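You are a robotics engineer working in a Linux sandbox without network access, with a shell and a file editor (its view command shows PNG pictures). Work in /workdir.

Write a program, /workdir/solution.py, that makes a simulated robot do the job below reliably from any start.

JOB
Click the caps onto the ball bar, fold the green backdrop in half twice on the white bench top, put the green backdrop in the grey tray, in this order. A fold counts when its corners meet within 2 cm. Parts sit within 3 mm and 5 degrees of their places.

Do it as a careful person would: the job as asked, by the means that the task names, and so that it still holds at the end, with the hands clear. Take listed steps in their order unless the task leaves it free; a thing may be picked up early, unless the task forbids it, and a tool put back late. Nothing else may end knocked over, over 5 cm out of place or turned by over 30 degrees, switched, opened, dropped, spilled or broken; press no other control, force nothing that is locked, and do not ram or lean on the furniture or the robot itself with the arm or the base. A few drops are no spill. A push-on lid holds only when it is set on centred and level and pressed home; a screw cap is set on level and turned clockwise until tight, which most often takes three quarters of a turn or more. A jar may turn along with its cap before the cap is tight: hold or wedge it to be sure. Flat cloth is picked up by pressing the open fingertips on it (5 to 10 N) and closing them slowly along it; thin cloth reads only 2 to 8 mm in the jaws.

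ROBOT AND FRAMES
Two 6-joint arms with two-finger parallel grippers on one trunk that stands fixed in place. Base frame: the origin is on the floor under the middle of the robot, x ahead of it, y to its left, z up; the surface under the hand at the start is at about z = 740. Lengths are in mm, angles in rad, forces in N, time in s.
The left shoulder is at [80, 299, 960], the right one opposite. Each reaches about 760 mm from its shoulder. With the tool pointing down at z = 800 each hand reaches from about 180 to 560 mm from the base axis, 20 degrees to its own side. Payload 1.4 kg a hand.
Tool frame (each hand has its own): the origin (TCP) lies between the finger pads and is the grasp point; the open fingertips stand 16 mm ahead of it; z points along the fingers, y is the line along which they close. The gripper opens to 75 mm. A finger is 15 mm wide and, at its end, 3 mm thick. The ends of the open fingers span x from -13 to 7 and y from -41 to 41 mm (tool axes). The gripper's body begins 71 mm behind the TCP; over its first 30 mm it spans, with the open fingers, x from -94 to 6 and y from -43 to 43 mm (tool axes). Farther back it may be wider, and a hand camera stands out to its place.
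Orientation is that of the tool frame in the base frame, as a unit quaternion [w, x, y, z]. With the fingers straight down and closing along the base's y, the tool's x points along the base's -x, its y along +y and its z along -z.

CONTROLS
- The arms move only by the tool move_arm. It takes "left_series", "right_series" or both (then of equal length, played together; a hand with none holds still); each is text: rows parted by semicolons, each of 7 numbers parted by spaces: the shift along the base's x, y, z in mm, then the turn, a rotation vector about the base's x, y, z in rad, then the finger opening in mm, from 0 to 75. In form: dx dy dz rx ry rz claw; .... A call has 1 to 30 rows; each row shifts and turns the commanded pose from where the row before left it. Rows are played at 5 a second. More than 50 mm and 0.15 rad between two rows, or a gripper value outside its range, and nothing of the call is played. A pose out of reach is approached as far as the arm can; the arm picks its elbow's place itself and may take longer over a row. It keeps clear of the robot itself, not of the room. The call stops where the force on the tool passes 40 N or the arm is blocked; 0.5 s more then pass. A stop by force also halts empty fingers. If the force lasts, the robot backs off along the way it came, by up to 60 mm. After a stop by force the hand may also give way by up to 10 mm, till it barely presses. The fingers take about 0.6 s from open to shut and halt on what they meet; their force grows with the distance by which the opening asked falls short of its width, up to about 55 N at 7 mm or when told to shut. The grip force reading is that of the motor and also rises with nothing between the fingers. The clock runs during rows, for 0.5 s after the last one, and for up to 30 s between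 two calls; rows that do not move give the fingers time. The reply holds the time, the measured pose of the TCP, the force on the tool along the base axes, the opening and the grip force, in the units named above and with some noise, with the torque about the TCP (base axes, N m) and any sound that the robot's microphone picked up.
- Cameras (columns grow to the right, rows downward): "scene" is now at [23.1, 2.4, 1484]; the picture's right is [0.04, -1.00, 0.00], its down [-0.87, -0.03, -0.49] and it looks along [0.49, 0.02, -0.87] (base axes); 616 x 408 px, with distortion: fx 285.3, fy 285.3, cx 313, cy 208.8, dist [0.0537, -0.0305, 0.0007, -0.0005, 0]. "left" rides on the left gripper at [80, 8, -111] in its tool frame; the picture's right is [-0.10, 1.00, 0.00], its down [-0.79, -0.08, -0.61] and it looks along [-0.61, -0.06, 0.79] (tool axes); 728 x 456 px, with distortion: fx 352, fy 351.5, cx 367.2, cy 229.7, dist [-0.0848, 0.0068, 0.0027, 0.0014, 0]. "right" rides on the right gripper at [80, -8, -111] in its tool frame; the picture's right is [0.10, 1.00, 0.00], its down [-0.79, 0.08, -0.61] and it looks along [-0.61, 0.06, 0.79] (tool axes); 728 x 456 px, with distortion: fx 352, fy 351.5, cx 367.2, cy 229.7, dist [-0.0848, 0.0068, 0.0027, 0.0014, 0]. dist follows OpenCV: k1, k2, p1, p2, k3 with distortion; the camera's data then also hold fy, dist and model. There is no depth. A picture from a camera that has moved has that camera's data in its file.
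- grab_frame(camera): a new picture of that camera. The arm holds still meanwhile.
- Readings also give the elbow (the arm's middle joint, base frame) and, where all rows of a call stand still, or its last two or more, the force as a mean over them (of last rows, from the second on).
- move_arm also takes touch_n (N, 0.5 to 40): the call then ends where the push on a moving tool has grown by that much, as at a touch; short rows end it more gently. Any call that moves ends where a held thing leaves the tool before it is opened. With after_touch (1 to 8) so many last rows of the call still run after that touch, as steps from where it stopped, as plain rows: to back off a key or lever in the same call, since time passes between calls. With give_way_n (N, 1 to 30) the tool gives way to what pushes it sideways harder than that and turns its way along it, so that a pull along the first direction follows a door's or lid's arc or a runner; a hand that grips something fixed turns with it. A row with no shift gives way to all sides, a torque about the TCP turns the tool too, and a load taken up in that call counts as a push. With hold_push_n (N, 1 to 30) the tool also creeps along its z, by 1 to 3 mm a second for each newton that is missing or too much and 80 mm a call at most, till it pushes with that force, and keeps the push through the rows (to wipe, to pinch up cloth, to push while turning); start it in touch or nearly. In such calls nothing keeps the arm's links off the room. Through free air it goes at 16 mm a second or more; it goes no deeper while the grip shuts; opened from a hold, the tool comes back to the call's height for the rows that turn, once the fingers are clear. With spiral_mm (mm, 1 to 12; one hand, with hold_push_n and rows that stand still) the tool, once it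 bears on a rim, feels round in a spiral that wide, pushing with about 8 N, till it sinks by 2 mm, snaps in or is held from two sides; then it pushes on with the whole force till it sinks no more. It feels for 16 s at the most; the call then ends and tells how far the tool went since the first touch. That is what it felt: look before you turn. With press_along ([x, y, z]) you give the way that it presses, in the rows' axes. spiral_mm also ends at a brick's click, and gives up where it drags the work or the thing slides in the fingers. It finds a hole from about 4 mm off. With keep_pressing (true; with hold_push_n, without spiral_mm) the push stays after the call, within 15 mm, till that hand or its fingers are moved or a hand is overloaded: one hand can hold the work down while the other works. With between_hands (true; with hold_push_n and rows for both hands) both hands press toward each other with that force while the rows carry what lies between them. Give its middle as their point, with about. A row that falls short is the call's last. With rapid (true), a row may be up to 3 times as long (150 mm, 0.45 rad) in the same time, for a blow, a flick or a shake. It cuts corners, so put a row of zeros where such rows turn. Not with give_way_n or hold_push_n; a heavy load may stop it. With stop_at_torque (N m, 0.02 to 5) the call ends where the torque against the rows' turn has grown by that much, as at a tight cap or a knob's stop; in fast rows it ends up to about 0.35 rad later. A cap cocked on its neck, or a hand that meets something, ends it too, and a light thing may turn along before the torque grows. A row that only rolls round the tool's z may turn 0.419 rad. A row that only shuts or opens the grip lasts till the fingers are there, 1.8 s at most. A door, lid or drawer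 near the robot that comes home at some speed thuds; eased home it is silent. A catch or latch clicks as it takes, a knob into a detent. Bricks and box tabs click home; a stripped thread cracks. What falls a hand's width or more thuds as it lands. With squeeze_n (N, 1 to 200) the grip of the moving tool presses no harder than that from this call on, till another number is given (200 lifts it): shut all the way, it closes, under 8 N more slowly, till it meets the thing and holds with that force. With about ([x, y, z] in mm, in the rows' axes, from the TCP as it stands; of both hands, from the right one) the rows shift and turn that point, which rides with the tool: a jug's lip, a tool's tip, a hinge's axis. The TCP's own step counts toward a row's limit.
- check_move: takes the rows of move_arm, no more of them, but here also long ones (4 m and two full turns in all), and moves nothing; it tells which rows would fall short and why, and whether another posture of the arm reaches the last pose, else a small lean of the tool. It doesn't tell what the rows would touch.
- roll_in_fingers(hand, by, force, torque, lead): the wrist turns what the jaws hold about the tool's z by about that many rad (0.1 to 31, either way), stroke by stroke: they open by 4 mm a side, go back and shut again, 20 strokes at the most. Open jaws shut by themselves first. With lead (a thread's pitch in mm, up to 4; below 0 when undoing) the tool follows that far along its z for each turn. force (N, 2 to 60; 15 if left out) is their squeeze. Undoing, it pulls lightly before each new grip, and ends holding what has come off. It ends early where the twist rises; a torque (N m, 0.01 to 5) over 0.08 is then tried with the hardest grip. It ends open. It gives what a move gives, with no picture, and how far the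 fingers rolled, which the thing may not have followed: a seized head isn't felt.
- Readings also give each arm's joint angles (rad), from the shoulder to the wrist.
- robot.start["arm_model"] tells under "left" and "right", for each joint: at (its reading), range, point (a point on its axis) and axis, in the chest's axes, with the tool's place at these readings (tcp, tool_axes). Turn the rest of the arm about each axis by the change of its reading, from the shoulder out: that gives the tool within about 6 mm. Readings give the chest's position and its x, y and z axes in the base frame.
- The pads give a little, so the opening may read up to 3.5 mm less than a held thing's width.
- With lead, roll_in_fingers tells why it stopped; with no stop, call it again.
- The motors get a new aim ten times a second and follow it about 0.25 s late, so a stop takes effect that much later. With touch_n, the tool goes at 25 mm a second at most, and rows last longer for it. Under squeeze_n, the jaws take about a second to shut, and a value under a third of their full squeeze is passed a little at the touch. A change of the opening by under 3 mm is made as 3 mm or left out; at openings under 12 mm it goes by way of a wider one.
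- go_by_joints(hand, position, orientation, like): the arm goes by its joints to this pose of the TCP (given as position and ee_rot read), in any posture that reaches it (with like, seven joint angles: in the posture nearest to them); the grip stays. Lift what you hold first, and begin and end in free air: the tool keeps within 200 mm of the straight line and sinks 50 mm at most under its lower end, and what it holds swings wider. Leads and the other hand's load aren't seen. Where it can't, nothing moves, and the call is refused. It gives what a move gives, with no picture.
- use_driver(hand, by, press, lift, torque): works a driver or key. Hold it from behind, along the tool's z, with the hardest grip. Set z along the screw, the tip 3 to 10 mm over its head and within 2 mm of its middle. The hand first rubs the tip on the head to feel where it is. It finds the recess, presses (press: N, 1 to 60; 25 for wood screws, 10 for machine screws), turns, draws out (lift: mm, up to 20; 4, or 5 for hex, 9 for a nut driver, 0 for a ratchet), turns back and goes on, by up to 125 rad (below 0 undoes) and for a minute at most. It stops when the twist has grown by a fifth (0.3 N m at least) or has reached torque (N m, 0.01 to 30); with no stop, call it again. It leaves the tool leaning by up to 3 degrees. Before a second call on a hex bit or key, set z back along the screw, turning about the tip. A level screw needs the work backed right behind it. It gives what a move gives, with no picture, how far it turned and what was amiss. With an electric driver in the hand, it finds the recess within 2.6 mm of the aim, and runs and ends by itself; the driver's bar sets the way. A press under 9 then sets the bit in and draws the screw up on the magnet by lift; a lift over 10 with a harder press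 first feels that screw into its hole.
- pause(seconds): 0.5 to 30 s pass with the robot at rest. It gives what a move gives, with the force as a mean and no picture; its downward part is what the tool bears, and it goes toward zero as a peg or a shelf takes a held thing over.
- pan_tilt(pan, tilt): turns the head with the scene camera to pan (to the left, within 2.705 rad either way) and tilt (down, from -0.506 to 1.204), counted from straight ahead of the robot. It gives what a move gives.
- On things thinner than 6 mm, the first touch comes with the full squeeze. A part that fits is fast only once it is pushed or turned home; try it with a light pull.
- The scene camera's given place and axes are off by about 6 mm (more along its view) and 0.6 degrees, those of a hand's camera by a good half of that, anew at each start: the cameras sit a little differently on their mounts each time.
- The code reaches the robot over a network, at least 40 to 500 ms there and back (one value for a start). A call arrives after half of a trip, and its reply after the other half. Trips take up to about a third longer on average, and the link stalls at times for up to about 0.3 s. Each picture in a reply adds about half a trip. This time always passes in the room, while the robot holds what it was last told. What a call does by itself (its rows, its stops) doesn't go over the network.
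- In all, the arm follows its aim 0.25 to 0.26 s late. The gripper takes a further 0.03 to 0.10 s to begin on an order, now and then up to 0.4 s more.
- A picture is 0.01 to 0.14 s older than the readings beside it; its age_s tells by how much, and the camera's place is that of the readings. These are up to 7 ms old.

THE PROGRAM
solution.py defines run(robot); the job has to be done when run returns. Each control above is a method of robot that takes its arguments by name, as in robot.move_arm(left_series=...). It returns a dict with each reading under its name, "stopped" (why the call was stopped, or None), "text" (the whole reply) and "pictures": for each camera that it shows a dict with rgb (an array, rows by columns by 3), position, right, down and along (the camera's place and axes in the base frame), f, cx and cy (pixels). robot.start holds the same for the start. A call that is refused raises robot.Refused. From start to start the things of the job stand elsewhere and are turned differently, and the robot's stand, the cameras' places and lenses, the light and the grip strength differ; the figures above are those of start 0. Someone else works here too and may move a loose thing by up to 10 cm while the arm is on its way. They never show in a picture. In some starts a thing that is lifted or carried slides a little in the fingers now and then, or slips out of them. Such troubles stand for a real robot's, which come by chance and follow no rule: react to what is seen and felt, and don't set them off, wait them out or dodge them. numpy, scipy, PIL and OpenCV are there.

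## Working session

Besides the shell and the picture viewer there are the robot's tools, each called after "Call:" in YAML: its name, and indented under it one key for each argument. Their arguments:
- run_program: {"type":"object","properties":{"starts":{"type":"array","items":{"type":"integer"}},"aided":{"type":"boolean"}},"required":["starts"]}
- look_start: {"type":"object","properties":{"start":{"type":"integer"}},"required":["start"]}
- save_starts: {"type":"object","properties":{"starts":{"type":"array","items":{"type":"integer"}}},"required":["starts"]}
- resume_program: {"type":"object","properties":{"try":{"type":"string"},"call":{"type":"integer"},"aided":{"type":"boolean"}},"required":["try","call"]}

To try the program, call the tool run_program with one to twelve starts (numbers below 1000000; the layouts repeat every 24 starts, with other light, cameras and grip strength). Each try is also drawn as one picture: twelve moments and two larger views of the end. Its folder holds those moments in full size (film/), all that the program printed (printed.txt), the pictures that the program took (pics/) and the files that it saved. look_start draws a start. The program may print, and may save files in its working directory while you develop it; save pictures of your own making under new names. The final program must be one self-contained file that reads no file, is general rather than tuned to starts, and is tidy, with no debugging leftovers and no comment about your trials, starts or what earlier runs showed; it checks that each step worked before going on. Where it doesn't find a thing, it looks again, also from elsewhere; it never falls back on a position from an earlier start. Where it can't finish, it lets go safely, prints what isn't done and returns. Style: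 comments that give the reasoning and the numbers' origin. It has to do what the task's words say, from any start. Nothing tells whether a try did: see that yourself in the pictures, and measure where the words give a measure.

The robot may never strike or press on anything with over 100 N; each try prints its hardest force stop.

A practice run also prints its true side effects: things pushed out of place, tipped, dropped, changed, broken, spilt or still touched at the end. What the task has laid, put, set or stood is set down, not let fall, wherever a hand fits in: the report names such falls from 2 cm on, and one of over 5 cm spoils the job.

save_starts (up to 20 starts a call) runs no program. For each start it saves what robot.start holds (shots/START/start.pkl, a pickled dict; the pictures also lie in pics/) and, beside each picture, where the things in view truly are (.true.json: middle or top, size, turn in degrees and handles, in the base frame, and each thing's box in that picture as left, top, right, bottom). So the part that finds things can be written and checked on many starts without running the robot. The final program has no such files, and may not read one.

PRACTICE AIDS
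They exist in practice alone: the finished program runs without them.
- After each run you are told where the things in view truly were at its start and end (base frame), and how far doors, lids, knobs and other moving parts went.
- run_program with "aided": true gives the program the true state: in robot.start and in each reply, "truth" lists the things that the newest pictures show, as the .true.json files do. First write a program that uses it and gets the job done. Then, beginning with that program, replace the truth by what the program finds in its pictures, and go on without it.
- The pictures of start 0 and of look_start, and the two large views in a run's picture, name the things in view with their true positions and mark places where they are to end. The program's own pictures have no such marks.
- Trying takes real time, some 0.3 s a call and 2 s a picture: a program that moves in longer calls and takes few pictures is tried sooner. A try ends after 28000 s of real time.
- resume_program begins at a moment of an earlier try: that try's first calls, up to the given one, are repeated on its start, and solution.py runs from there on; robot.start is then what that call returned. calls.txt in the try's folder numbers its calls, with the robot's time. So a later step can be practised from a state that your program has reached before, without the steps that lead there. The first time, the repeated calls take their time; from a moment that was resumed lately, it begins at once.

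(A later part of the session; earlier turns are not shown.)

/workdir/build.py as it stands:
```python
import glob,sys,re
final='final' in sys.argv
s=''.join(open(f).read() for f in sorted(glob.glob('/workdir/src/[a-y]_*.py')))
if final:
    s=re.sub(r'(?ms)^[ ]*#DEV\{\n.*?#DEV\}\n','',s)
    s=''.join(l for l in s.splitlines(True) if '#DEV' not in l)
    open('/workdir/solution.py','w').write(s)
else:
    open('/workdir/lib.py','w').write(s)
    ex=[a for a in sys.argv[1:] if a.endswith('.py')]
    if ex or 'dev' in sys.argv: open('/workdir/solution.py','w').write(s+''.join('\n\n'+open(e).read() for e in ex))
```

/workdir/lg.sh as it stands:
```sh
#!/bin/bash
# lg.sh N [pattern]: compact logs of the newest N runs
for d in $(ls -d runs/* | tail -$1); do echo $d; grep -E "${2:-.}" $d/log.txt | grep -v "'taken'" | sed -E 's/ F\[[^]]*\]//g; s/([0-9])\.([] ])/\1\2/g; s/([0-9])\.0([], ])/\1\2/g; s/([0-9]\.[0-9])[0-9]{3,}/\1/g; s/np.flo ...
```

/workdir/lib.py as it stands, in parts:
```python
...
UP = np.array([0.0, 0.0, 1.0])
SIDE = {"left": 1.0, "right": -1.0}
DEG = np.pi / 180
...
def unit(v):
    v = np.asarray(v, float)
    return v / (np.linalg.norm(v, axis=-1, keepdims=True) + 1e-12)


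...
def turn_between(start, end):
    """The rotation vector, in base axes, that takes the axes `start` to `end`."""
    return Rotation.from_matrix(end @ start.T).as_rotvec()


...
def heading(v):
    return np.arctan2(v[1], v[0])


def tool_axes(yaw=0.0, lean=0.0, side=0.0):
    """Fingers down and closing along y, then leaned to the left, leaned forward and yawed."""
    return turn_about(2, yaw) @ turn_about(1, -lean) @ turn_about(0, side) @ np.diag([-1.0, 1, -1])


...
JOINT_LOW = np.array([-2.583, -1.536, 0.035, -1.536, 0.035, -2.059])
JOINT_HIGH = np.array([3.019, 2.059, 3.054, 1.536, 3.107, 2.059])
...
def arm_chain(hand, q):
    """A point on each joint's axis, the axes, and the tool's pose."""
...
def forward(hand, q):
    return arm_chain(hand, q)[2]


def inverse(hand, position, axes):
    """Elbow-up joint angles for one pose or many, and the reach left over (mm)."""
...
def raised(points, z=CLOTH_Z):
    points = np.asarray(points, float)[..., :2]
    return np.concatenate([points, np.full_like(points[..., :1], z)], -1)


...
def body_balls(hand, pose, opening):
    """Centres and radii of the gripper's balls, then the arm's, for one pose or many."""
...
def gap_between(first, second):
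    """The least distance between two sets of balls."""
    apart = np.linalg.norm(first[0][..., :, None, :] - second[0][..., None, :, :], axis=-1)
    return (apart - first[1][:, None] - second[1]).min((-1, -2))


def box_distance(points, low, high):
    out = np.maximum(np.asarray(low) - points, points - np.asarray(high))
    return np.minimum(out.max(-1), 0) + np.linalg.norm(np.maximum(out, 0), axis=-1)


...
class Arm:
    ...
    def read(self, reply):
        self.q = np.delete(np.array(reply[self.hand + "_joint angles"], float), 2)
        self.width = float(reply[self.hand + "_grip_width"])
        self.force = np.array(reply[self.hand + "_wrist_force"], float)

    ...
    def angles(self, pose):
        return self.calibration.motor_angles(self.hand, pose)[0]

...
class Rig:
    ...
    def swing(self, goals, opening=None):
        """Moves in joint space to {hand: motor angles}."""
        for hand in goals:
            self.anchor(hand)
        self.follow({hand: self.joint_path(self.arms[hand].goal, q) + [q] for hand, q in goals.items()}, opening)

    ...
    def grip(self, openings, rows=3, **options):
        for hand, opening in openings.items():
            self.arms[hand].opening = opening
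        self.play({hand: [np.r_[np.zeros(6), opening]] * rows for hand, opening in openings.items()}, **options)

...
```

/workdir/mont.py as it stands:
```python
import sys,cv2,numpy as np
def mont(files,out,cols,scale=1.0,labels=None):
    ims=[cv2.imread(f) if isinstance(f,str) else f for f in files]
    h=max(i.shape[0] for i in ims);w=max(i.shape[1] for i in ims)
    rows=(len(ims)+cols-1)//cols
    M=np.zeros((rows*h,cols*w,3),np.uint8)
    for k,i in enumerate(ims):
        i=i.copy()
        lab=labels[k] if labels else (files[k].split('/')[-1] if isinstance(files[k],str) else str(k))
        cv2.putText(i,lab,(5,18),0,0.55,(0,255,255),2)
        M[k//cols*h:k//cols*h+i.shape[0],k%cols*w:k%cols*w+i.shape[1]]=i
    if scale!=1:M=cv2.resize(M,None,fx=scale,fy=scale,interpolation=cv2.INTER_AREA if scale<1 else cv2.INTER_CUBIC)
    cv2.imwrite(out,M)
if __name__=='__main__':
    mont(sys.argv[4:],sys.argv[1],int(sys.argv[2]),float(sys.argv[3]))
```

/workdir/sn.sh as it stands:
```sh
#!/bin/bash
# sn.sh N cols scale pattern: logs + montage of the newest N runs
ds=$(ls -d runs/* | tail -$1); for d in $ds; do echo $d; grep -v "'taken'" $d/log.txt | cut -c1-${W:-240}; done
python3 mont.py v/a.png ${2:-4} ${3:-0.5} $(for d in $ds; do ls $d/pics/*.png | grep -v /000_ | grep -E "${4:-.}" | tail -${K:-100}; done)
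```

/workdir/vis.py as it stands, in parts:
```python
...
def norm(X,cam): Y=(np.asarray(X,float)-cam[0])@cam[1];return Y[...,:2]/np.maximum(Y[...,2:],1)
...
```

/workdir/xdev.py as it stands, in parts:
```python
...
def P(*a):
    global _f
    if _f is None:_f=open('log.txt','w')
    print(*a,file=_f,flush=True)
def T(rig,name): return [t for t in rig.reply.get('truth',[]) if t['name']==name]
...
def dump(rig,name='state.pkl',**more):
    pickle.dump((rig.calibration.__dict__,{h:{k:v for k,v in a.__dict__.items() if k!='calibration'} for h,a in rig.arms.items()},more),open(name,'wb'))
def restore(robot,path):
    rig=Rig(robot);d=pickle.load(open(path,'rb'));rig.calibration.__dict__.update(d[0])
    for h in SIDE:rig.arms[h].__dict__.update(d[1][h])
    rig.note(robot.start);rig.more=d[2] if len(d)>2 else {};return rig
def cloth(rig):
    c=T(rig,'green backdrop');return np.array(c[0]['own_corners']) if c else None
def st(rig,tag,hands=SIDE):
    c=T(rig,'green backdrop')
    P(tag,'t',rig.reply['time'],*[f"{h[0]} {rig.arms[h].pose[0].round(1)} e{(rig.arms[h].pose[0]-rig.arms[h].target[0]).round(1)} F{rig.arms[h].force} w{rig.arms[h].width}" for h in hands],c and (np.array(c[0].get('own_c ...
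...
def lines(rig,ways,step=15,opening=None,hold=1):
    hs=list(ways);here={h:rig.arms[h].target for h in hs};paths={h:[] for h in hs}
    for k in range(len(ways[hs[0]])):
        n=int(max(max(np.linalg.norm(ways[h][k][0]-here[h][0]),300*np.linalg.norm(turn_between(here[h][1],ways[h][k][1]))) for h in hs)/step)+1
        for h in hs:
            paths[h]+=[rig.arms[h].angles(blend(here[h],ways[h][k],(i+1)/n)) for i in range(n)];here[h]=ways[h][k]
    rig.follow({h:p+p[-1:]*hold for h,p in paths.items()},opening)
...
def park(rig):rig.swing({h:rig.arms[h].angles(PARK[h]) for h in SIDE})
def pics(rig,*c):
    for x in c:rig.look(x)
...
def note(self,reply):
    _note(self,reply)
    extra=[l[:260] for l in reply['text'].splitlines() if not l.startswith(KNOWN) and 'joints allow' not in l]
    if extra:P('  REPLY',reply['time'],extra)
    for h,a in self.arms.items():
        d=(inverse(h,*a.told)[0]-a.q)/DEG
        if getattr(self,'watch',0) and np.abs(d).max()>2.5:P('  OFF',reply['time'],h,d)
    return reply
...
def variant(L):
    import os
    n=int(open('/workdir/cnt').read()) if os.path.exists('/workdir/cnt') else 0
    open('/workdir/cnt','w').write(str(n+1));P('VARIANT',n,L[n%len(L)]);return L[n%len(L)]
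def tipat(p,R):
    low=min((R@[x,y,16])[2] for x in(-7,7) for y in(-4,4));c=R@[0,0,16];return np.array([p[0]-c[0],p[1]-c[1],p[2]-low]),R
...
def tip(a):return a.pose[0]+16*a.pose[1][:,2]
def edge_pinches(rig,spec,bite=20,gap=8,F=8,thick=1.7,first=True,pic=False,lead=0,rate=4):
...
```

```bash
cd /workdir; ./lg.sh 1; ./sn.sh 1 4 0.5 >/dev/null
```

```text
runs/067_start0
VARIANT 0 (40, 10)
press left [-3.46 0.3 -0.63] tilt 0.4 11.0
press right [-2.74 1.02 4.37] tilt -0.3 13.0
shut left inner moved -7.5 w 2.7 14.1
shut right inner moved -7.2 w 3.1 15.3
{'left': array([443.87, 181.39, 741.25]), 'right': array([344.62, 180.49, 750.58])} [470.5 208.5 741 ] [317.51 207.11 741 ]
gap 31.6
lift t 157.3 l [438.8 176.4 790.3] e[-3.4 2 -4.8] w2.7 r [335.5 166.6 795.4] e[ 1.3 3.6 -4.7] w3.1 ([[443, 176, 777], [473, -171, 741], [473, -168, 743], [444, 176, 781]], 797, 0.47)
gap 57.0
hang t 163.1 l [ 438.2 211.6 1132.5] e[ 0.6 0.9 -1.4] w2.7 r [ 335.6 193.4 1132.9] e[ 1.9 2.6 -4.4] w3.1 ([[444, 206, 1121], [438, 226, 751], [498, 209, 780], [444, 208, 1124]], 1144, 0.07)
gap 61.3
ramp t 166.7 l [ 438.4 127.3 1055.7] e[-0.6 0.1 -4.9] w2.7 r [ 331.3 109.9 1055.9] e[-0.4 2.3 -9 ] w3.1 ([[444, 123, 1045], [422, 229, 746], [488, 191, 741], [444, 124, 1048]], 1070, 0.15)
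gap 66.2
turn t 169.4 l [440.5 7 906.8] e[-2.9 1.2 -1.6] w2.7 r [332.5 -12.5 902.8] e[-1.9 -0.9 -9.1] w3.1 ([[444, 2, 891], [427, 222, 746], [490, 181, 741], [444, 4, 894]], 914, 0.32)
dy -6.8 dx -12.0
gap 23.7
down t 175 l [441.2 176.5 768.2] e[-1.7 0.4 1.9] w2.7 r [338.9 168.1 774 ] e[-0.2 3.3 2.7] w3.1 ([[445, 178, 754], [430, 230, 745], [492, 187, 741], [446, 177, 757]], 774, 0.28)
open t 176.2 l [441.1 177.2 767.4] e[-1.8 1.1 1.2] w35.7 r [337.7 169 774.3] e[-1.4 4.2 3.1] w36 ([[443, 177, 762], [430, 229, 745], [492, 187, 741], [445, 181, 759]], 773, 0.28)
gap 20.6
up t 178.4 l [442.4 191.2 842.8] e[-0.4 2 -3.3] w35.7 r [339.2 181 844.2] e[ 1.1 1.4 -6.3] w36 ([[457, 180, 760], [430, 229, 745], [492, 187, 741], [451, 188, 756]], 772, 0.28)
end t 185.1 ([[457, 180, 760], [430, 229, 745], [492, 187, 741], [451, 188, 756]], 772, 0.28)
```

View /workdir/v/a.png

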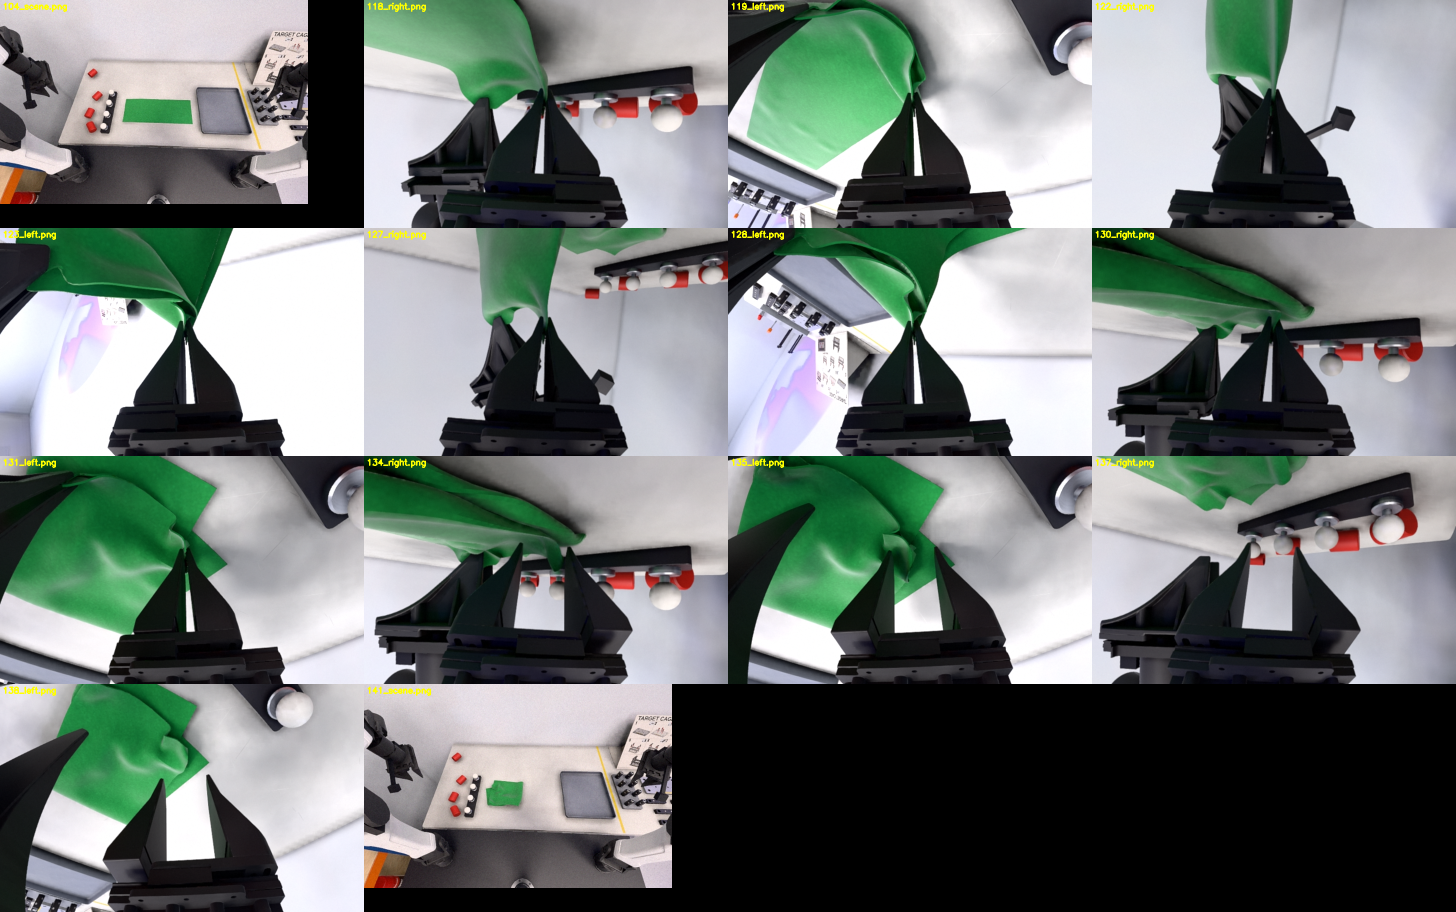

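```bash
cd /workdir
cat > x33.py <<'E'
def run(robot):
    bite,ang,H=variant([(22,45,240),(42,15,240)])
    rig=restore(robot,'/workdir/runs/066_start0/state.pkl');cal=rig.calibration
    C=cloth(rig);r=rig.arms['right'];l=rig.arms['left'];v=unit(C[0]+C[3]-C[1]-C[2]);v[2]=0;u=np.cross(v,UP);yaw=heading(u)
    Cc=raised((C[1]+C[2])/2);B=Cc-153*u
    def Rs(k,m=0):return {'right':tool_axes(yaw+(ang-(ang-15)*k)*DEG,(-3+18*k+5*m)*DEG,20*k*DEG),'left':tool_axes(yaw-(45-15*k)*DEG,(45+5*k+12*m)*DEG)}
    R=Rs(0)
    g=edge_pinches(rig,{'right':(Cc-(0 if ang==45 else 5)*u,R['right'][:,1],R['right']),'left':(B,R['left'][:,1],R['left'])},22 if ang==45 else bite,pic=False)
    t0={h:raised(g[h][0]+16*g[h][1][:,2]) for h in SIDE};P(t0,Cc,B)
    def at(dy,z,k,m=0):R=Rs(k,m);return {h:tipat(t0[h]+dy*v+z*UP,R[h]) for h in SIDE}
    def go(*W,step=20):
        lines(rig,{h:[w[h] for w in W] for h in SIDE},step=step);P('gap',gap_between(*[body_balls(h,rig.arms[h].pose,4) for h in SIDE]))
    go(at(0,40,.3));st(rig,'lift');pics(rig,'right','left')
    go(at(0,120,1),at(10,H,1,1),step=25);st(rig,'high')
    go(at(10,170,1,.5));st(rig,'turn');pics(rig,'right','left')
    C=cloth(rig);D=(C[0]+C[3])/2;dy=(D-t0['right'])@v-8;P('dy',dy,'dx',(D-Cc)@u)
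    go(at(dy-150,150,1),at(dy-40,45,1),at(dy,8,1),step=12);st(rig,'down');pics(rig,'right','left');dump(rig,t0=t0,v=v,u=u,dy=dy)
    rig.grip({h:30 for h in SIDE},rows=1);st(rig,'open');pics(rig,'right','left')
    go(at(dy+35,8,1),at(dy+35,90,1),step=12);st(rig,'up');pics(rig,'right','left')
    park(rig);rig.note(robot.pause(seconds=.5));st(rig,'end',[]);pics(rig,'scene');dump(rig,'end.pkl')
E
rm -f cnt; python3 build.py xdev.py x33.py
```

```text
(no output)
```

Call:
resume_program:
  try: "066_start0"
  call: 79
  aided: true

```text
start 0: the program crashed; ended at 168 s after 18 calls; force stops 0; side effects: bd cloth is still touched; picture: runs/068_start0/film.png
truly, at the start (base frame, mm): sphere cap middle [653.0, 451.0, 759.0], turned -31.0 degrees; sphere cap middle [361.0, 394.0, 759.0], turned 169.0 degrees; sphere cap middle [281.0, 362.0, 759.0], turned -144.0 degrees; sphere cap middle [476.0, 379.0, 759.0], turned 149.0 degrees; green backdrop middle [440.0, 44.0, 741.0], its own corners [[278.0, 225.0, 741.0], [296.0, -154.0, 741.0], [604.0, -137.0, 741.0], [582.0, 241.0, 742.0]], 98% lying open; white bench top top [498.0, -295.0, 740.0], turned -90.0 degrees; tray top [412.0, -342.0, 744.0], turned -90.0 degrees; ball bar middle [383.0, 290.0, 771.0], turned -90.0 degrees; grey tray middle [412.0, -342.0, 752.0], turned -90.0 degrees
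truly, at the end (base frame, mm): sphere cap middle [653.0, 451.0, 759.0], turned -31.0 degrees; sphere cap middle [361.0, 394.0, 759.0], turned 169.0 degrees; sphere cap middle [281.0, 362.0, 759.0], turned -144.0 degrees; sphere cap middle [476.0, 379.0, 759.0], turned 149.0 degrees; green backdrop middle [395.0, -36.0, 744.0], its own corners [[482.0, 65.0, 741.0], [286.0, -85.0, 749.0], [463.0, 46.0, 762.0], [483.0, 62.0, 743.0]], 30% lying open; tray top [412.0, -342.0, 744.0], turned -90.0 degrees; ball bar middle [383.0, 290.0, 771.0], turned -90.0 degrees; grey tray middle [412.0, -342.0, 752.0], turned -90.0 degrees
Traceback (most recent call last):
  File "solution.py", line 1116, in run
    go(at(dy-150,150,1),at(dy-40,45,1),at(dy,8,1),step=12);st(rig,'down');pics(rig,'right','left');dump(rig,t0=t0,v=v,u=u,dy=dy)
    ~~^^^^^^^^^^^^^^^^^^^^^^^^^^^^^^^^^^^^^^^^^^^^^^^^^^^^
  File "solution.py", line 1111, in go
    lines(rig,{h:[w[h] for w in W] for h in SIDE},step=step);P('gap',gap_between(*[body_balls(h,rig.arms[h].pose,4) for h in SIDE]))
    ~~~~~^^^^^^^^^^^^^^^^^^^^^^^^^^^^^^^^^^^^^^^^^^^^^^^^^^^
  File "solution.py", line 934, in lines
    rig.follow({h:p+p[-1:]*hold for h,p in paths.items()},opening)
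    ~~~~~~~~~~^^^^^^^^^^^^^^^^^^^^^^^^^^^^^^^^^^^^^^^^^^^^^^^^^^^^
  File "solution.py", line 815, in follow
    self.play({hand: [self.arms[hand].step_to(q, self.arms[hand].opening if opening is None else opening)
    ~~~~~~~~~^^^^^^^^^^^^^^^^^^^^^^^^^^^^^^^^^^^^^^^^^^^^^^^^^^^^^^^^^^^^^^^^^^^^^^^^^^^^^^^^^^^^^^^^^^^^
  File "solution.py", line 797, in play
    raise Stopped(self.reply["stopped"] or "a pose was out of reach")
<run_path>.Stopped: stopped in row 23 (left hand): the held thing left the tool; the commanded pose is now the measured one
```

```bash
cd /workdir; ./lg.sh 1; ./sn.sh 1 4 0.5 >/dev/null
```

```text
runs/068_start0
VARIANT 0 (22, 45, 240)
press right [-2.88 -0.79 3.84] tilt 0.2 11.9
press left [-2.68 -2.13 2.34] tilt -0.1 10.8
shut right inner moved -3.1 w 1.4 55.0
shut left inner moved -0.3 w 1.4 55.8
{'left': array([ 335.02, -164.62, 741 ]), 'right': array([ 459.73, -163.49, 741 ])} [ 474 -177.5 741 ] [ 321.01 -178.89 741 ]
gap 61.7
lift t 156.5 l [ 324.3 -154.5 789 ] e[ 0.2 2.8 -5.9] w1.4 r [ 455.8 -165 792 ] e[-3.4 -0.7 -4.8] w1.4 ([[469, 207, 741], [456, -170, 749], [459, -160, 775], [470, 203, 743]], 779, 0.49)
gap 72.0
high t 159.8 l [ 324.9 -146.2 992.7] e[ 1.2 1.6 -0.5] w1.4 r [ 457.7 -159.6 994.9] e[ 0.5 2.4 -2.6] w1.4 ([[480, 70, 741], [307, -194, 838], [463, -149, 985], [481, 67, 743]], 992, 0.31)
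gap 61.5
turn t 161.5 l [ 321 -145.1 923.3] e[-1.4 2.9 -3.6] w1.4 r [ 453.2 -160.5 927.8] e[-3.8 1 -2.1] w1.4 ([[482, 64, 741], [295, -203, 772], [459, -150, 915], [482, 61, 743]], 922, 0.32)
dy 217.7 dx 10.1
 REPLY 167.8 ['stopped in row 23 (left hand): the held thing left the tool; the commanded pose is now the measured one']
```

View /workdir/v/a.png

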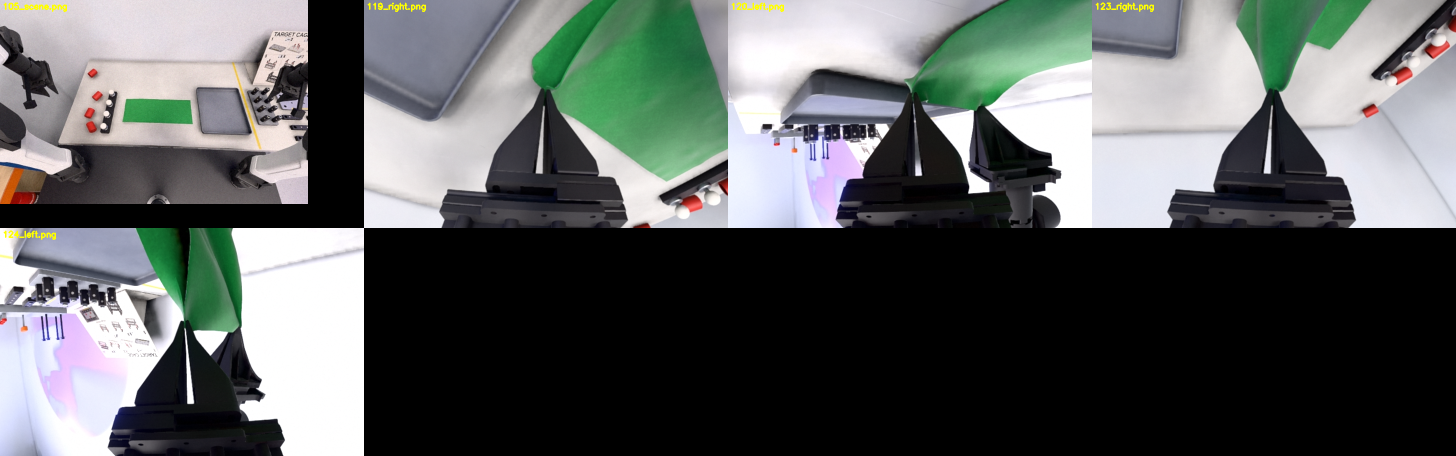

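```bash
cd /workdir
cat > x33.py <<'E'
def run(robot):
    bite,H=variant([(43,240)])
    rig=restore(robot,'/workdir/runs/066_start0/state.pkl');cal=rig.calibration
    C=cloth(rig);r=rig.arms['right'];l=rig.arms['left'];v=unit(C[0]+C[3]-C[1]-C[2]);v[2]=0;u=np.cross(v,UP);yaw=heading(u)
    Cc=raised((C[1]+C[2])/2);B=Cc-153*u
    def Rs(k,m=0):return {'right':tool_axes(yaw+15*k*DEG,(0+15*k+5*m)*DEG,25*k*DEG),'left':tool_axes(yaw-(20+10*k)*DEG,(28+20*k+14*m)*DEG)}
    R=Rs(0)
    g=edge_pinches(rig,{'right':(Cc-10*u,v,R['right'])},bite,F=11,pic=False);pics(rig,'right')
    t0={'right':raised(g['right'][0]+16*g['right'][1][:,2])}
    lines(rig,{'right':[tipat(t0['right']+5*UP,tool_axes(yaw+15*DEG,-3*DEG,30*DEG))]})
    g=edge_pinches(rig,{'left':(B+8*u,R['left'][:,1],R['left'])},bite+3,F=11,pic=False);pics(rig,'left')
    P('gap',gap_between(*[body_balls(h,rig.arms[h].pose,4) for h in SIDE]))
    t0['left']=raised(g['left'][0]+16*g['left'][1][:,2]);P(t0,Cc,B)
    def at(dy,z,k,m=0):R=Rs(k,m);return {h:tipat(t0[h]+dy*v+z*UP,R[h]) for h in SIDE}
    def go(*W,step=20):
        lines(rig,{h:[w[h] for w in W] for h in SIDE},step=step);P('gap',gap_between(*[body_balls(h,rig.arms[h].pose,4) for h in SIDE]))
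    go(at(0,40,1));st(rig,'lift');pics(rig,'right','left')
    go(at(0,120,1),at(0,H,1,1),step=25);st(rig,'high')
    go(at(0,160,1,.5));st(rig,'turn');pics(rig,'right','left')
    C=cloth(rig);D=(C[0]+C[3])/2;dy=(D-t0['right'])@v-40;P('dy',dy,'dx',(D-Cc)@u)
    go(at(dy-120,130,1),at(dy-30,40,1),at(dy,10,1),step=12);st(rig,'down');pics(rig,'right','left');dump(rig,t0=t0,v=v,u=u,dy=dy)
    rig.grip({h:40 for h in SIDE},rows=1);st(rig,'open');pics(rig,'right','left')
    go(at(dy+70,6,1),at(dy+70,90,1),step=12);st(rig,'up');pics(rig,'right','left')
    park(rig);rig.note(robot.pause(seconds=.5));st(rig,'end',[]);pics(rig,'scene');dump(rig,'end.pkl')
E
rm -f cnt; python3 build.py xdev.py x33.py
```

```text
(no output)
```

Call:
resume_program:
  try: "066_start0"
  call: 79
  aided: true

```text
start 0: the program crashed; ended at 158 s after 10 calls; force stops 0; side effects: bd cloth is still touched; picture: runs/069_start0/film.png
truly, at the start (base frame, mm): sphere cap middle [653.0, 451.0, 759.0], turned -31.0 degrees; sphere cap middle [361.0, 394.0, 759.0], turned 169.0 degrees; sphere cap middle [281.0, 362.0, 759.0], turned -144.0 degrees; sphere cap middle [476.0, 379.0, 759.0], turned 149.0 degrees; green backdrop middle [440.0, 44.0, 741.0], its own corners [[278.0, 225.0, 741.0], [296.0, -154.0, 741.0], [604.0, -137.0, 741.0], [582.0, 241.0, 742.0]], 98% lying open; white bench top top [498.0, -295.0, 740.0], turned -90.0 degrees; tray top [412.0, -342.0, 744.0], turned -90.0 degrees; ball bar middle [383.0, 290.0, 771.0], turned -90.0 degrees; grey tray middle [412.0, -342.0, 752.0], turned -90.0 degrees
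truly, at the end (base frame, mm): sphere cap middle [653.0, 451.0, 759.0], turned -31.0 degrees; sphere cap middle [361.0, 394.0, 759.0], turned 169.0 degrees; sphere cap middle [281.0, 362.0, 759.0], turned -144.0 degrees; sphere cap middle [476.0, 379.0, 759.0], turned 149.0 degrees; green backdrop middle [405.0, 13.0, 743.0], its own corners [[473.0, 204.0, 741.0], [479.0, -131.0, 751.0], [481.0, -132.0, 751.0], [473.0, 201.0, 743.0]], 49% lying open; white bench top top [498.0, -295.0, 740.0], turned -90.0 degrees; tray top [412.0, -342.0, 744.0], turned -90.0 degrees; grey tray middle [412.0, -342.0, 752.0], turned -90.0 degrees; ball bar middle [383.0, 290.0, 771.0], turned -90.0 degrees; hexagon post middle [467.0, -546.0, 776.0], turned -90.0 degrees; hexagon post middle [525.0, -546.0, 776.0], turned -90.0 degrees; hexagon post middle [409.0, -546.0, 776.0], turned -90.0 degrees; hexagon post middle [351.0, -546.0, 776.0], turned -90.0 degrees; post holder middle [438.0, -575.0, 747.0], turned -90.0 degrees
Traceback (most recent call last):
  File "solution.py", line 1110, in run
    g=edge_pinches(rig,{'left':(B+8*u,R['left'][:,1],R['left'])},bite+3,F=11,pic=False);pics(rig,'left')
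  File "solution.py", line 1073, in edge_pinches
    if first:rig.swing({h:rig.arms[h].angles(shifted(p,50*UP)) for h,p in poses.items()},opening=w)
             ~~~~~~~~~^^^^^^^^^^^^^^^^^^^^^^^^^^^^^^^^^^^^^^^^^^^^^^^^^^^^^^^^^^^^^^^^^^^^^^^^^^^^^
  File "solution.py", line 841, in swing
    self.follow({hand: self.joint_path(self.arms[hand].goal, q) + [q] for hand, q in goals.items()}, opening)
    ~~~~~~~~~~~^^^^^^^^^^^^^^^^^^^^^^^^^^^^^^^^^^^^^^^^^^^^^^^^^^^^^^^^^^^^^^^^^^^^^^^^^^^^^^^^^^^^^^^^^^^^^^
  File "solution.py", line 815, in follow
    self.play({hand: [self.arms[hand].step_to(q, self.arms[hand].opening if opening is None else opening)
    ~~~~~~~~~^^^^^^^^^^^^^^^^^^^^^^^^^^^^^^^^^^^^^^^^^^^^^^^^^^^^^^^^^^^^^^^^^^^^^^^^^^^^^^^^^^^^^^^^^^^^
  File "solution.py", line 797, in play
    raise Stopped(self.reply["stopped"] or "a pose was out of reach")
<run_path>.Stopped: a pose was out of reach
```

```bash
cd /workdir; ./lg.sh 1; ./sn.sh 1 4 0.5 >/dev/null
```

```text
runs/069_start0
VARIANT 0 (43, 240)
press right [-1.82 -1.35 2.62] tilt -0.2 14.8
shut right inner moved -4.8 w 5.4 34.4
 REPLY 158.3 ['left hand out of reach, approached as far as the arm can: row 21 (row 21: the arm would meet the other arm; short by 9 mm and 0.017 rad)']
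```

View /workdir/v/a.png

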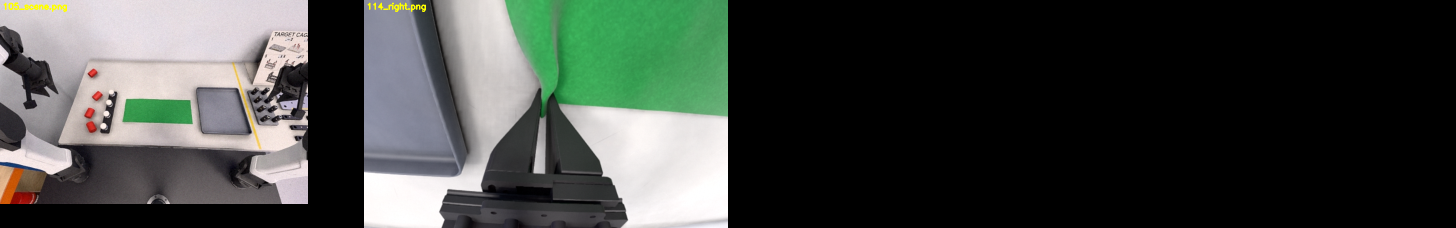

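```bash
cd /workdir; cat > x34.py <<'E'
def run(robot):
    rig=restore(robot,'/workdir/runs/014_start0/state.pkl');h='left';a=rig.arms[h];r=rig.arms['right']
    rig.swing({h:a.angles((np.array([300,200,900.]),tool_axes(-20*DEG,20*DEG)))})
    rng=np.random.default_rng(0);out=[]
    for rp in[((470,-130,790),(15,0,30)),((470,-130,790),(0,5,0)),((470,-130,950),(15,20,20)),((470,40,790),(15,20,25)),((420,-60,800),(90,25,0))]:
        rig.swing({'right':r.angles((np.array(rp[0],float),tool_axes(*np.array(rp[1])*DEG)))});RB=body_balls('right',forward('right',r.q),4);n=0
        while n<110:
            p=np.array(rp[0])+[rng.uniform(-200,-20),rng.uniform(-60,170),rng.uniform(-20,70)];R=tool_axes(rng.uniform(-90,10)*DEG,rng.uniform(0,60)*DEG,rng.uniform(-25,25)*DEG)
            q,sp=inverse(h,p,R)
            if not(sp>5 and (q>JOINT_LOW+.03).all() and (q<JOINT_HIGH-.03).all()):continue
            B=body_balls(h,(p,R),4)
            if not -15<gap_between(B,RB)<70 or (box_distance(B[0][:-14],[-500,-450,794],[165,450,893])-B[1][:-14]).min()<15:continue
            rows=[];cur=a.told;n+=1
            for qq in np.linspace(a.goal,q,4)[1:]:
                m=forward(h,qq);rows.append(np.r_[m[0]-cur[0],turn_between(cur[1],m[1]),75]);cur=m
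            t=robot.check_move(left_series=';'.join(' '.join('%.4f'%v for v in w) for w in rows))['text']
            out.append((r.q,q,t))
            if len(out)<5:P(t[:300])
    pickle.dump(out,open('data.pkl','wb'))
E
python3 build.py xdev.py x34.py
```

```text
(no output)
```

Call:
resume_program:
  try: "014_start0"
  call: 25
  aided: true

```text
start 0: the program ran to its end; ended at 96 s after 556 calls; force stops 0; side effects: none; picture: runs/070_start0/film.png
truly, at the start (base frame, mm): sphere cap middle [653.0, 451.0, 759.0], turned -31.0 degrees; sphere cap middle [361.0, 394.0, 759.0], turned 169.0 degrees; sphere cap middle [281.0, 362.0, 759.0], turned -144.0 degrees; sphere cap middle [476.0, 379.0, 759.0], turned 149.0 degrees; green backdrop middle [440.0, 44.0, 741.0], its own corners [[278.0, 225.0, 741.0], [296.0, -154.0, 741.0], [604.0, -137.0, 741.0], [582.0, 241.0, 742.0]], 98% lying open; white bench top top [498.0, -295.0, 740.0], turned -90.0 degrees; tray top [412.0, -342.0, 744.0], turned -90.0 degrees; ball bar middle [383.0, 290.0, 771.0], turned -90.0 degrees; grey tray middle [412.0, -342.0, 752.0], turned -90.0 degrees
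truly, at the end (base frame, mm): sphere cap middle [653.0, 451.0, 759.0], turned -31.0 degrees; sphere cap middle [361.0, 394.0, 759.0], turned 169.0 degrees; sphere cap middle [281.0, 362.0, 759.0], turned -144.0 degrees; sphere cap middle [476.0, 379.0, 759.0], turned 149.0 degrees; green backdrop middle [440.0, 44.0, 741.0], its own corners [[278.0, 225.0, 741.0], [297.0, -156.0, 741.0], [604.0, -137.0, 741.0], [582.0, 240.0, 742.0]], 99% lying open; white bench top top [498.0, -295.0, 740.0], turned -90.0 degrees; tray top [412.0, -342.0, 744.0], turned -90.0 degrees; ball bar middle [383.0, 290.0, 771.0], turned -90.0 degrees; grey tray middle [412.0, -342.0, 752.0], turned -90.0 degrees
```

```bash
cd /workdir; ./lg.sh 1; cat > t16.py <<'E'
from lib import *
import pickle,re
D=pickle.load(open('runs/070_start0/data.pkl','rb'))
def segd(a,b,c,d):
    t=np.linspace(0,1,30)[:,None];P=a+t*(b-a);Q=c+t*(d-c);return np.linalg.norm(P[:,None]-Q,axis=2).min()
def pts(h,q):
    c=arm_chain(h,q);p,R=c[2];return np.vstack([c[0][1:5],p-R@[0,0,71],p])
bad=np.array(['row 3: the arm would meet the other' in d[2] for d in D]);other=np.array([('row' in d[2] and 'short by' in d[2]) for d in D])&~bad
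print(bad.sum(),other.sum(),len(D))
F=np.array([[segd(l[i],l[i+1],r[j],r[j+1]) for i in range(5) for j in range(5)] for l,r in((pts('left',d[1]),pts('right',d[0])) for d in D)])
G=np.array([gap_between(body_balls('left',forward('left',d[1]),4),body_balls('right',forward('right',d[0]),4)) for d in D])
ok=~bad&~other
print('min among ok');print(F[ok].min(0).reshape(5,5).round())
print('gap ok min',G[ok].min(),'bad',np.sort(G[bad])[-15:].round())
th=F[ok].min(0);print('bad explained',(F[bad]<th).any(1).mean());print((F[bad]<th).sum(0).reshape(5,5))
E
python3 t16.py
```

```text
runs/070_start0
every row is in reach
every row is in reach
left hand would fall short: row 3 (row 3: the arm would meet the other arm; short by 58 mm and 0.122 rad; no clear posture reaches the last pose from here; it does with the tool turned by [-0.192, -0.035, -0.175] rad about the base axes)
every row is in reach
74 6 550
min among ok
[[313. 313. 354. 376. 382.]
 [ 95.  86. 133. 151. 179.]
 [ 95.  86. 129. 112. 114.]
 [121. 109. 122.  60.  51.]
 [175. 154. 114.  34.  26.]]
gap ok min -14.9434516295454 bad [17. 21. 21. 22. 24. 26. 26. 26. 27. 30. 32. 32. 41. 42. 43.]
bad explained 0.6621621621621622
[[ 2  7 12  8  4]
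 [ 2  9 25 14  1]
 [ 2 11 37 14  3]
 [ 1 19 29  2  1]
 [ 0  4  1  1  2]]
```

```bash
cd /workdir; cat >> t16.py <<'E'
from scipy.optimize import differential_evolution as de
t=np.linspace(0,1,10)[:,None]
def chain(h,q,x):
    c=arm_chain(h,q);p,R=c[2];P=c[0];return np.vstack([P[2],P[3],P[4],P[4]+R@[x[0],0,x[1]]])
use=~other
def dist(x):
    L=np.array([chain('left',d[1],x) for d in D]);R=np.array([chain('right',d[0],x) for d in D])
    S=lambda A:A[:,:-1,None]+t*(A[:,1:]-A[:,:-1])[:,:,None]
    return np.linalg.norm(S(L)[:,:,None,:,None]-S(R)[:,None,:,None,:],axis=-1).min((-1,-2))
for x in[(0,0),(0,40),(0,70),(0,100),(20,70),(44,166),(20,100)]:
    d=dist(x)
    def cost(r):
        g=(d-r[:,None]-r).min((1,2));return np.clip(np.where(bad,g,-g)[use]+2,0,20).sum()
    o=de(cost,[(10,100)]*3,seed=0,tol=1e-3);g=(d-o.x[:,None]-o.x).min((1,2));print(x,o.x.round(),round(o.fun),(g[bad]>0).sum(),(g[ok]<0).sum(),np.sort(g[bad])[-6:].round(),np.sort(g[ok])[:6].round())
E
python3 t16.py | tail -7
```

```text
(0, 0) [25. 69. 38.] 336 19 14 [28. 36. 38. 45. 46. 70.] [-9. -9. -8. -7. -5. -3.]
(0, 40) [26. 69. 49.] 330 21 12 [27. 36. 38. 45. 46. 70.] [-8. -8. -8. -7. -4. -2.]
(0, 70) [26. 69. 33.] 330 21 13 [28. 37. 38. 45. 47. 71.] [-9. -8. -7. -7. -4. -3.]
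(0, 100) [26. 69. 19.] 329 21 12 [28. 37. 38. 45. 47. 71.] [-8. -8. -7. -7. -7. -4.]
(20, 70) [26. 69. 15.] 336 19 14 [28. 36. 38. 45. 46. 70.] [-9. -9. -8. -7. -5. -3.]
(44, 166) [25. 69. 10.] 336 20 14 [28. 37. 39. 45. 47. 71.] [-9. -9. -7. -7. -5. -3.]
(20, 100) [26. 69. 29.] 334 19 14 [27. 36. 37. 44. 46. 70.] [-9. -9. -8. -7. -5. -3.]
```

```bash
cd /workdir; cat > t17.py <<'E'
from lib import *
import pickle
from scipy.optimize import differential_evolution as de
D=pickle.load(open('runs/070_start0/data.pkl','rb'))
bad=np.array(['the arm would meet the other' in d[2] for d in D]);other=np.array([('short by' in d[2]) for d in D])&~bad;use=~other;ok=~bad&use
t=np.linspace(0,1,10)[:,None]
def segs(h,q):
    c=arm_chain(h,q);p,R=c[2];P=c[0];T=lambda *v:p+R@np.array(v,float);cam=T(80,8*SIDE[h],-111)
    return np.array([a+t*(b-a) for a,b in[(P[1],P[2]),(P[2],P[3]),(P[3],P[4]),(P[4],T(-44,0,-100)),(T(0,0,-166),T(0,0,-71)),(T(0,0,-71),p),(cam,cam)]])
L=np.array([segs('left',d[1]) for d in D]);R=np.array([segs('right',d[0]) for d in D])
d=np.linalg.norm(L[:,:,None,:,None]-R[:,None,:,None,:],axis=-1).min((-1,-2))
print(d[ok].min(0).round())
th=d[ok].min(0);hit=(d[bad]<th-1);print(hit.sum(0),hit.any((1,2)).mean())
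rem=np.ones(bad.sum(),bool)
for k in range(8):
    c=hit[rem].sum(0);i,j=np.unravel_index(c.argmax(),c.shape);print(i,j,c.max(),th[i,j].round());rem&=~hit[:,i,j]
for k in np.flatnonzero(bad)[rem][:8]:print(k,D[k][2][20:110])
E
python3 t17.py
```

```text
[[313. 313. 354. 376. 352. 382. 351.]
 [ 95.  87. 133. 151. 146. 179. 148.]
 [ 95.  87. 129. 116. 101. 114.  83.]
 [122. 110. 101.  77.  52.  56.  30.]
 [142. 147. 123. 100.  60.  52.  44.]
 [175. 154. 114.  80.  34.  26.  27.]
 [183. 191. 207. 175. 140.  95. 123.]]
[[ 3  8 13 10  6  5  7]
 [ 1 10 25 15 14  1  1]
 [ 1 12 39 17 20  3  1]
 [ 1 22 20  5  5  1  0]
 [ 2 24  8  4  3  1  3]
 [ 0  5  1  3  1  2  3]
 [ 0  1 15  8  2  0  4]] 0.7
2 2 39 129.0
4 1 9 147.0
1 1 3 87.0
5 3 2 80.0
0 2 1 354.0
1 0 1 95.0
4 6 1 44.0
0 0 0 313.0
2  short: row 3 (row 3: the arm would meet the other arm; short by 58.0 mm and 0.122 rad; no
19  short: row 3 (row 3: the arm would meet the other arm; short by 12.0 mm and 0.017 rad; no
26  short: row 3 (row 3: the arm would meet the other arm; short by 4.0 mm and 0.017 rad; no 
90  short: row 3 (row 3: the arm would meet the other arm; short by 19.0 mm and 0.035 rad; no
167  short: row 3 (row 3: the arm would meet the other arm; short by 14.0 mm and 0.017 rad; no
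181  short: row 3 (row 3: the arm would meet the other arm; short by 15.0 mm and 0.035 rad; no
182  short: row 3 (row 3: the arm would meet the other arm; short by 20.0 mm and 0.07 rad; no 
186  short: row 3 (row 3: the arm would meet the other arm; short by 75.0 mm and 0.157 rad; an
```

```bash
cd /workdir
python3 - <<'E'
s=open('x33.py').read()
s=s.replace("'left':tool_axes(yaw-(20+10*k)*DEG,(28+20*k+14*m)*DEG)","'left':tool_axes(yaw-(40-10*k)*DEG,(45+5*k+12*m)*DEG)")
s=s.replace("tool_axes(yaw+15*DEG,-3*DEG,30*DEG)","tool_axes(yaw+10*DEG,0*DEG,20*DEG)").replace("(B+8*u,R['left'][:,1],R['left'])},bite+3","(B+10*u,R['left'][:,1],R['left'])},bite")
open('x33.py','w').write(s)
E
rm -f cnt; python3 build.py xdev.py x33.py
```

```text
(no output)
```

Call:
resume_program:
  try: "066_start0"
  call: 79
  aided: true

```text
start 0: the program ran to its end; ended at 190 s after 35 calls; force stops 0; side effects: none; picture: runs/071_start0/film.png
truly, at the start (base frame, mm): sphere cap middle [653.0, 451.0, 759.0], turned -31.0 degrees; sphere cap middle [361.0, 394.0, 759.0], turned 169.0 degrees; sphere cap middle [281.0, 362.0, 759.0], turned -144.0 degrees; sphere cap middle [476.0, 379.0, 759.0], turned 149.0 degrees; green backdrop middle [440.0, 44.0, 741.0], its own corners [[278.0, 225.0, 741.0], [296.0, -154.0, 741.0], [604.0, -137.0, 741.0], [582.0, 241.0, 742.0]], 98% lying open; white bench top top [498.0, -295.0, 740.0], turned -90.0 degrees; tray top [412.0, -342.0, 744.0], turned -90.0 degrees; ball bar middle [383.0, 290.0, 771.0], turned -90.0 degrees; grey tray middle [412.0, -342.0, 752.0], turned -90.0 degrees
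truly, at the end (base frame, mm): sphere cap middle [653.0, 451.0, 759.0], turned -31.0 degrees; sphere cap middle [361.0, 394.0, 759.0], turned 169.0 degrees; sphere cap middle [281.0, 362.0, 759.0], turned -144.0 degrees; sphere cap middle [476.0, 379.0, 759.0], turned 149.0 degrees; green backdrop middle [416.0, -1.0, 745.0], its own corners [[481.0, 100.0, 741.0], [488.0, 58.0, 753.0], [487.0, 58.0, 755.0], [481.0, 97.0, 743.0]], 26% lying open; white bench top top [498.0, -295.0, 740.0], turned -90.0 degrees; tray top [412.0, -342.0, 744.0], turned -90.0 degrees; hexagon post middle [351.0, -546.0, 776.0], turned -90.0 degrees; hexagon post middle [409.0, -546.0, 776.0], turned -90.0 degrees; hexagon post middle [351.0, -604.0, 776.0], turned -90.0 degrees; grey tray middle [412.0, -342.0, 752.0], turned -90.0 degrees; hexagon post middle [467.0, -546.0, 776.0], turned -90.0 degrees; ball bar middle [383.0, 290.0, 771.0], turned -90.0 degrees; hexagon post middle [409.0, -604.0, 776.0], turned -90.0 degrees; post holder middle [438.0, -575.0, 747.0], turned -90.0 degrees; hexagon post middle [467.0, -604.0, 776.0], turned -90.0 degrees
```

```bash
cd /workdir; ./lg.sh 1; ./sn.sh 1 4 0.5 >/dev/null
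```

```text
runs/071_start0
VARIANT 0 (43, 240)
press right [-1.82 -1.35 2.62] tilt -0.2 14.8
shut right inner moved -4.8 w 5.4 34.4
press left [-3.64 -1.15 0.99] tilt -0.3 14.0
shut left inner moved -8.5 w 1.7 55.2
gap 32.0
{'right': array([ 463.63, -136.59, 741 ]), 'left': array([ 357.07, -147.15, 741 ])} [ 474 -177.5 741 ] [ 321.01 -178.89 741 ]
gap 43.6
lift t 168.8 l [ 344.5 -136.7 786.3] e[-2.5 3 -8.1] w1.7 r [ 455.2 -142.3 789.1] e[-5.6 0.7 -8.4] w5.1 ([[470, 202, 741], [468, -132, 778], [469, -133, 780], [471, 199, 743]], 793, 0.46)
gap 62.8
high t 171.7 l [ 344.6 -141.8 992.4] e[-1.3 -1.4 -1.2] w1.7 r [ 460.7 -141.7 992.7] e[ 0.1 1.4 -4.6] w4.1 ([[480, 40, 741], [472, -130, 987], [473, -131, 989], [481, 37, 743]], 1001, 0.25)
gap 54.9
turn t 173.4 l [ 342.4 -138.5 914.1] e[-2.1 2.1 -2.9] w1.7 r [ 456.3 -141.5 916.2] e[-4.1 1.2 -3.7] w4.1 ([[480, 28, 741], [469, -131, 908], [470, -132, 909], [481, 25, 743]], 922, 0.26)
dy 122.9 dx 8.3
gap 46.9
down t 178 l [342.7 -16.3 767.5] e[-1.9 2.3 -0.1] w1.7 r [459.1 -21.4 771.2] e[-2.1 1.2 1.8] w4.1 ([[474, 40, 741], [472, -12, 759], [473, -13, 760], [475, 37, 743]], 773, 0.27)
open t 179.7 l [342.4 -16.1 766.4] e[-2.2 2.4 -1.2] w39.8 r [458.9 -19.3 774.2] e[-2.4 3.3 4.7] w40.1 ([[479, 34, 741], [481, -12, 750], [482, -16, 752], [479, 31, 743]], 767, 0.26)
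gap 51.8
up t 183.5 l [344.7 50.6 847.8] e[ 0.2 -0.4 1.7] w39.8 r [459.9 47.4 837.3] e[-1.2 -0.1 -9.9] w40.1 ([[481, 100, 741], [488, 58, 753], [487, 58, 755], [481, 97, 743]], 766, 0.26)
end t 189.6 ([[481, 100, 741], [488, 58, 753], [487, 58, 755], [481, 97, 743]], 766, 0.26)
```

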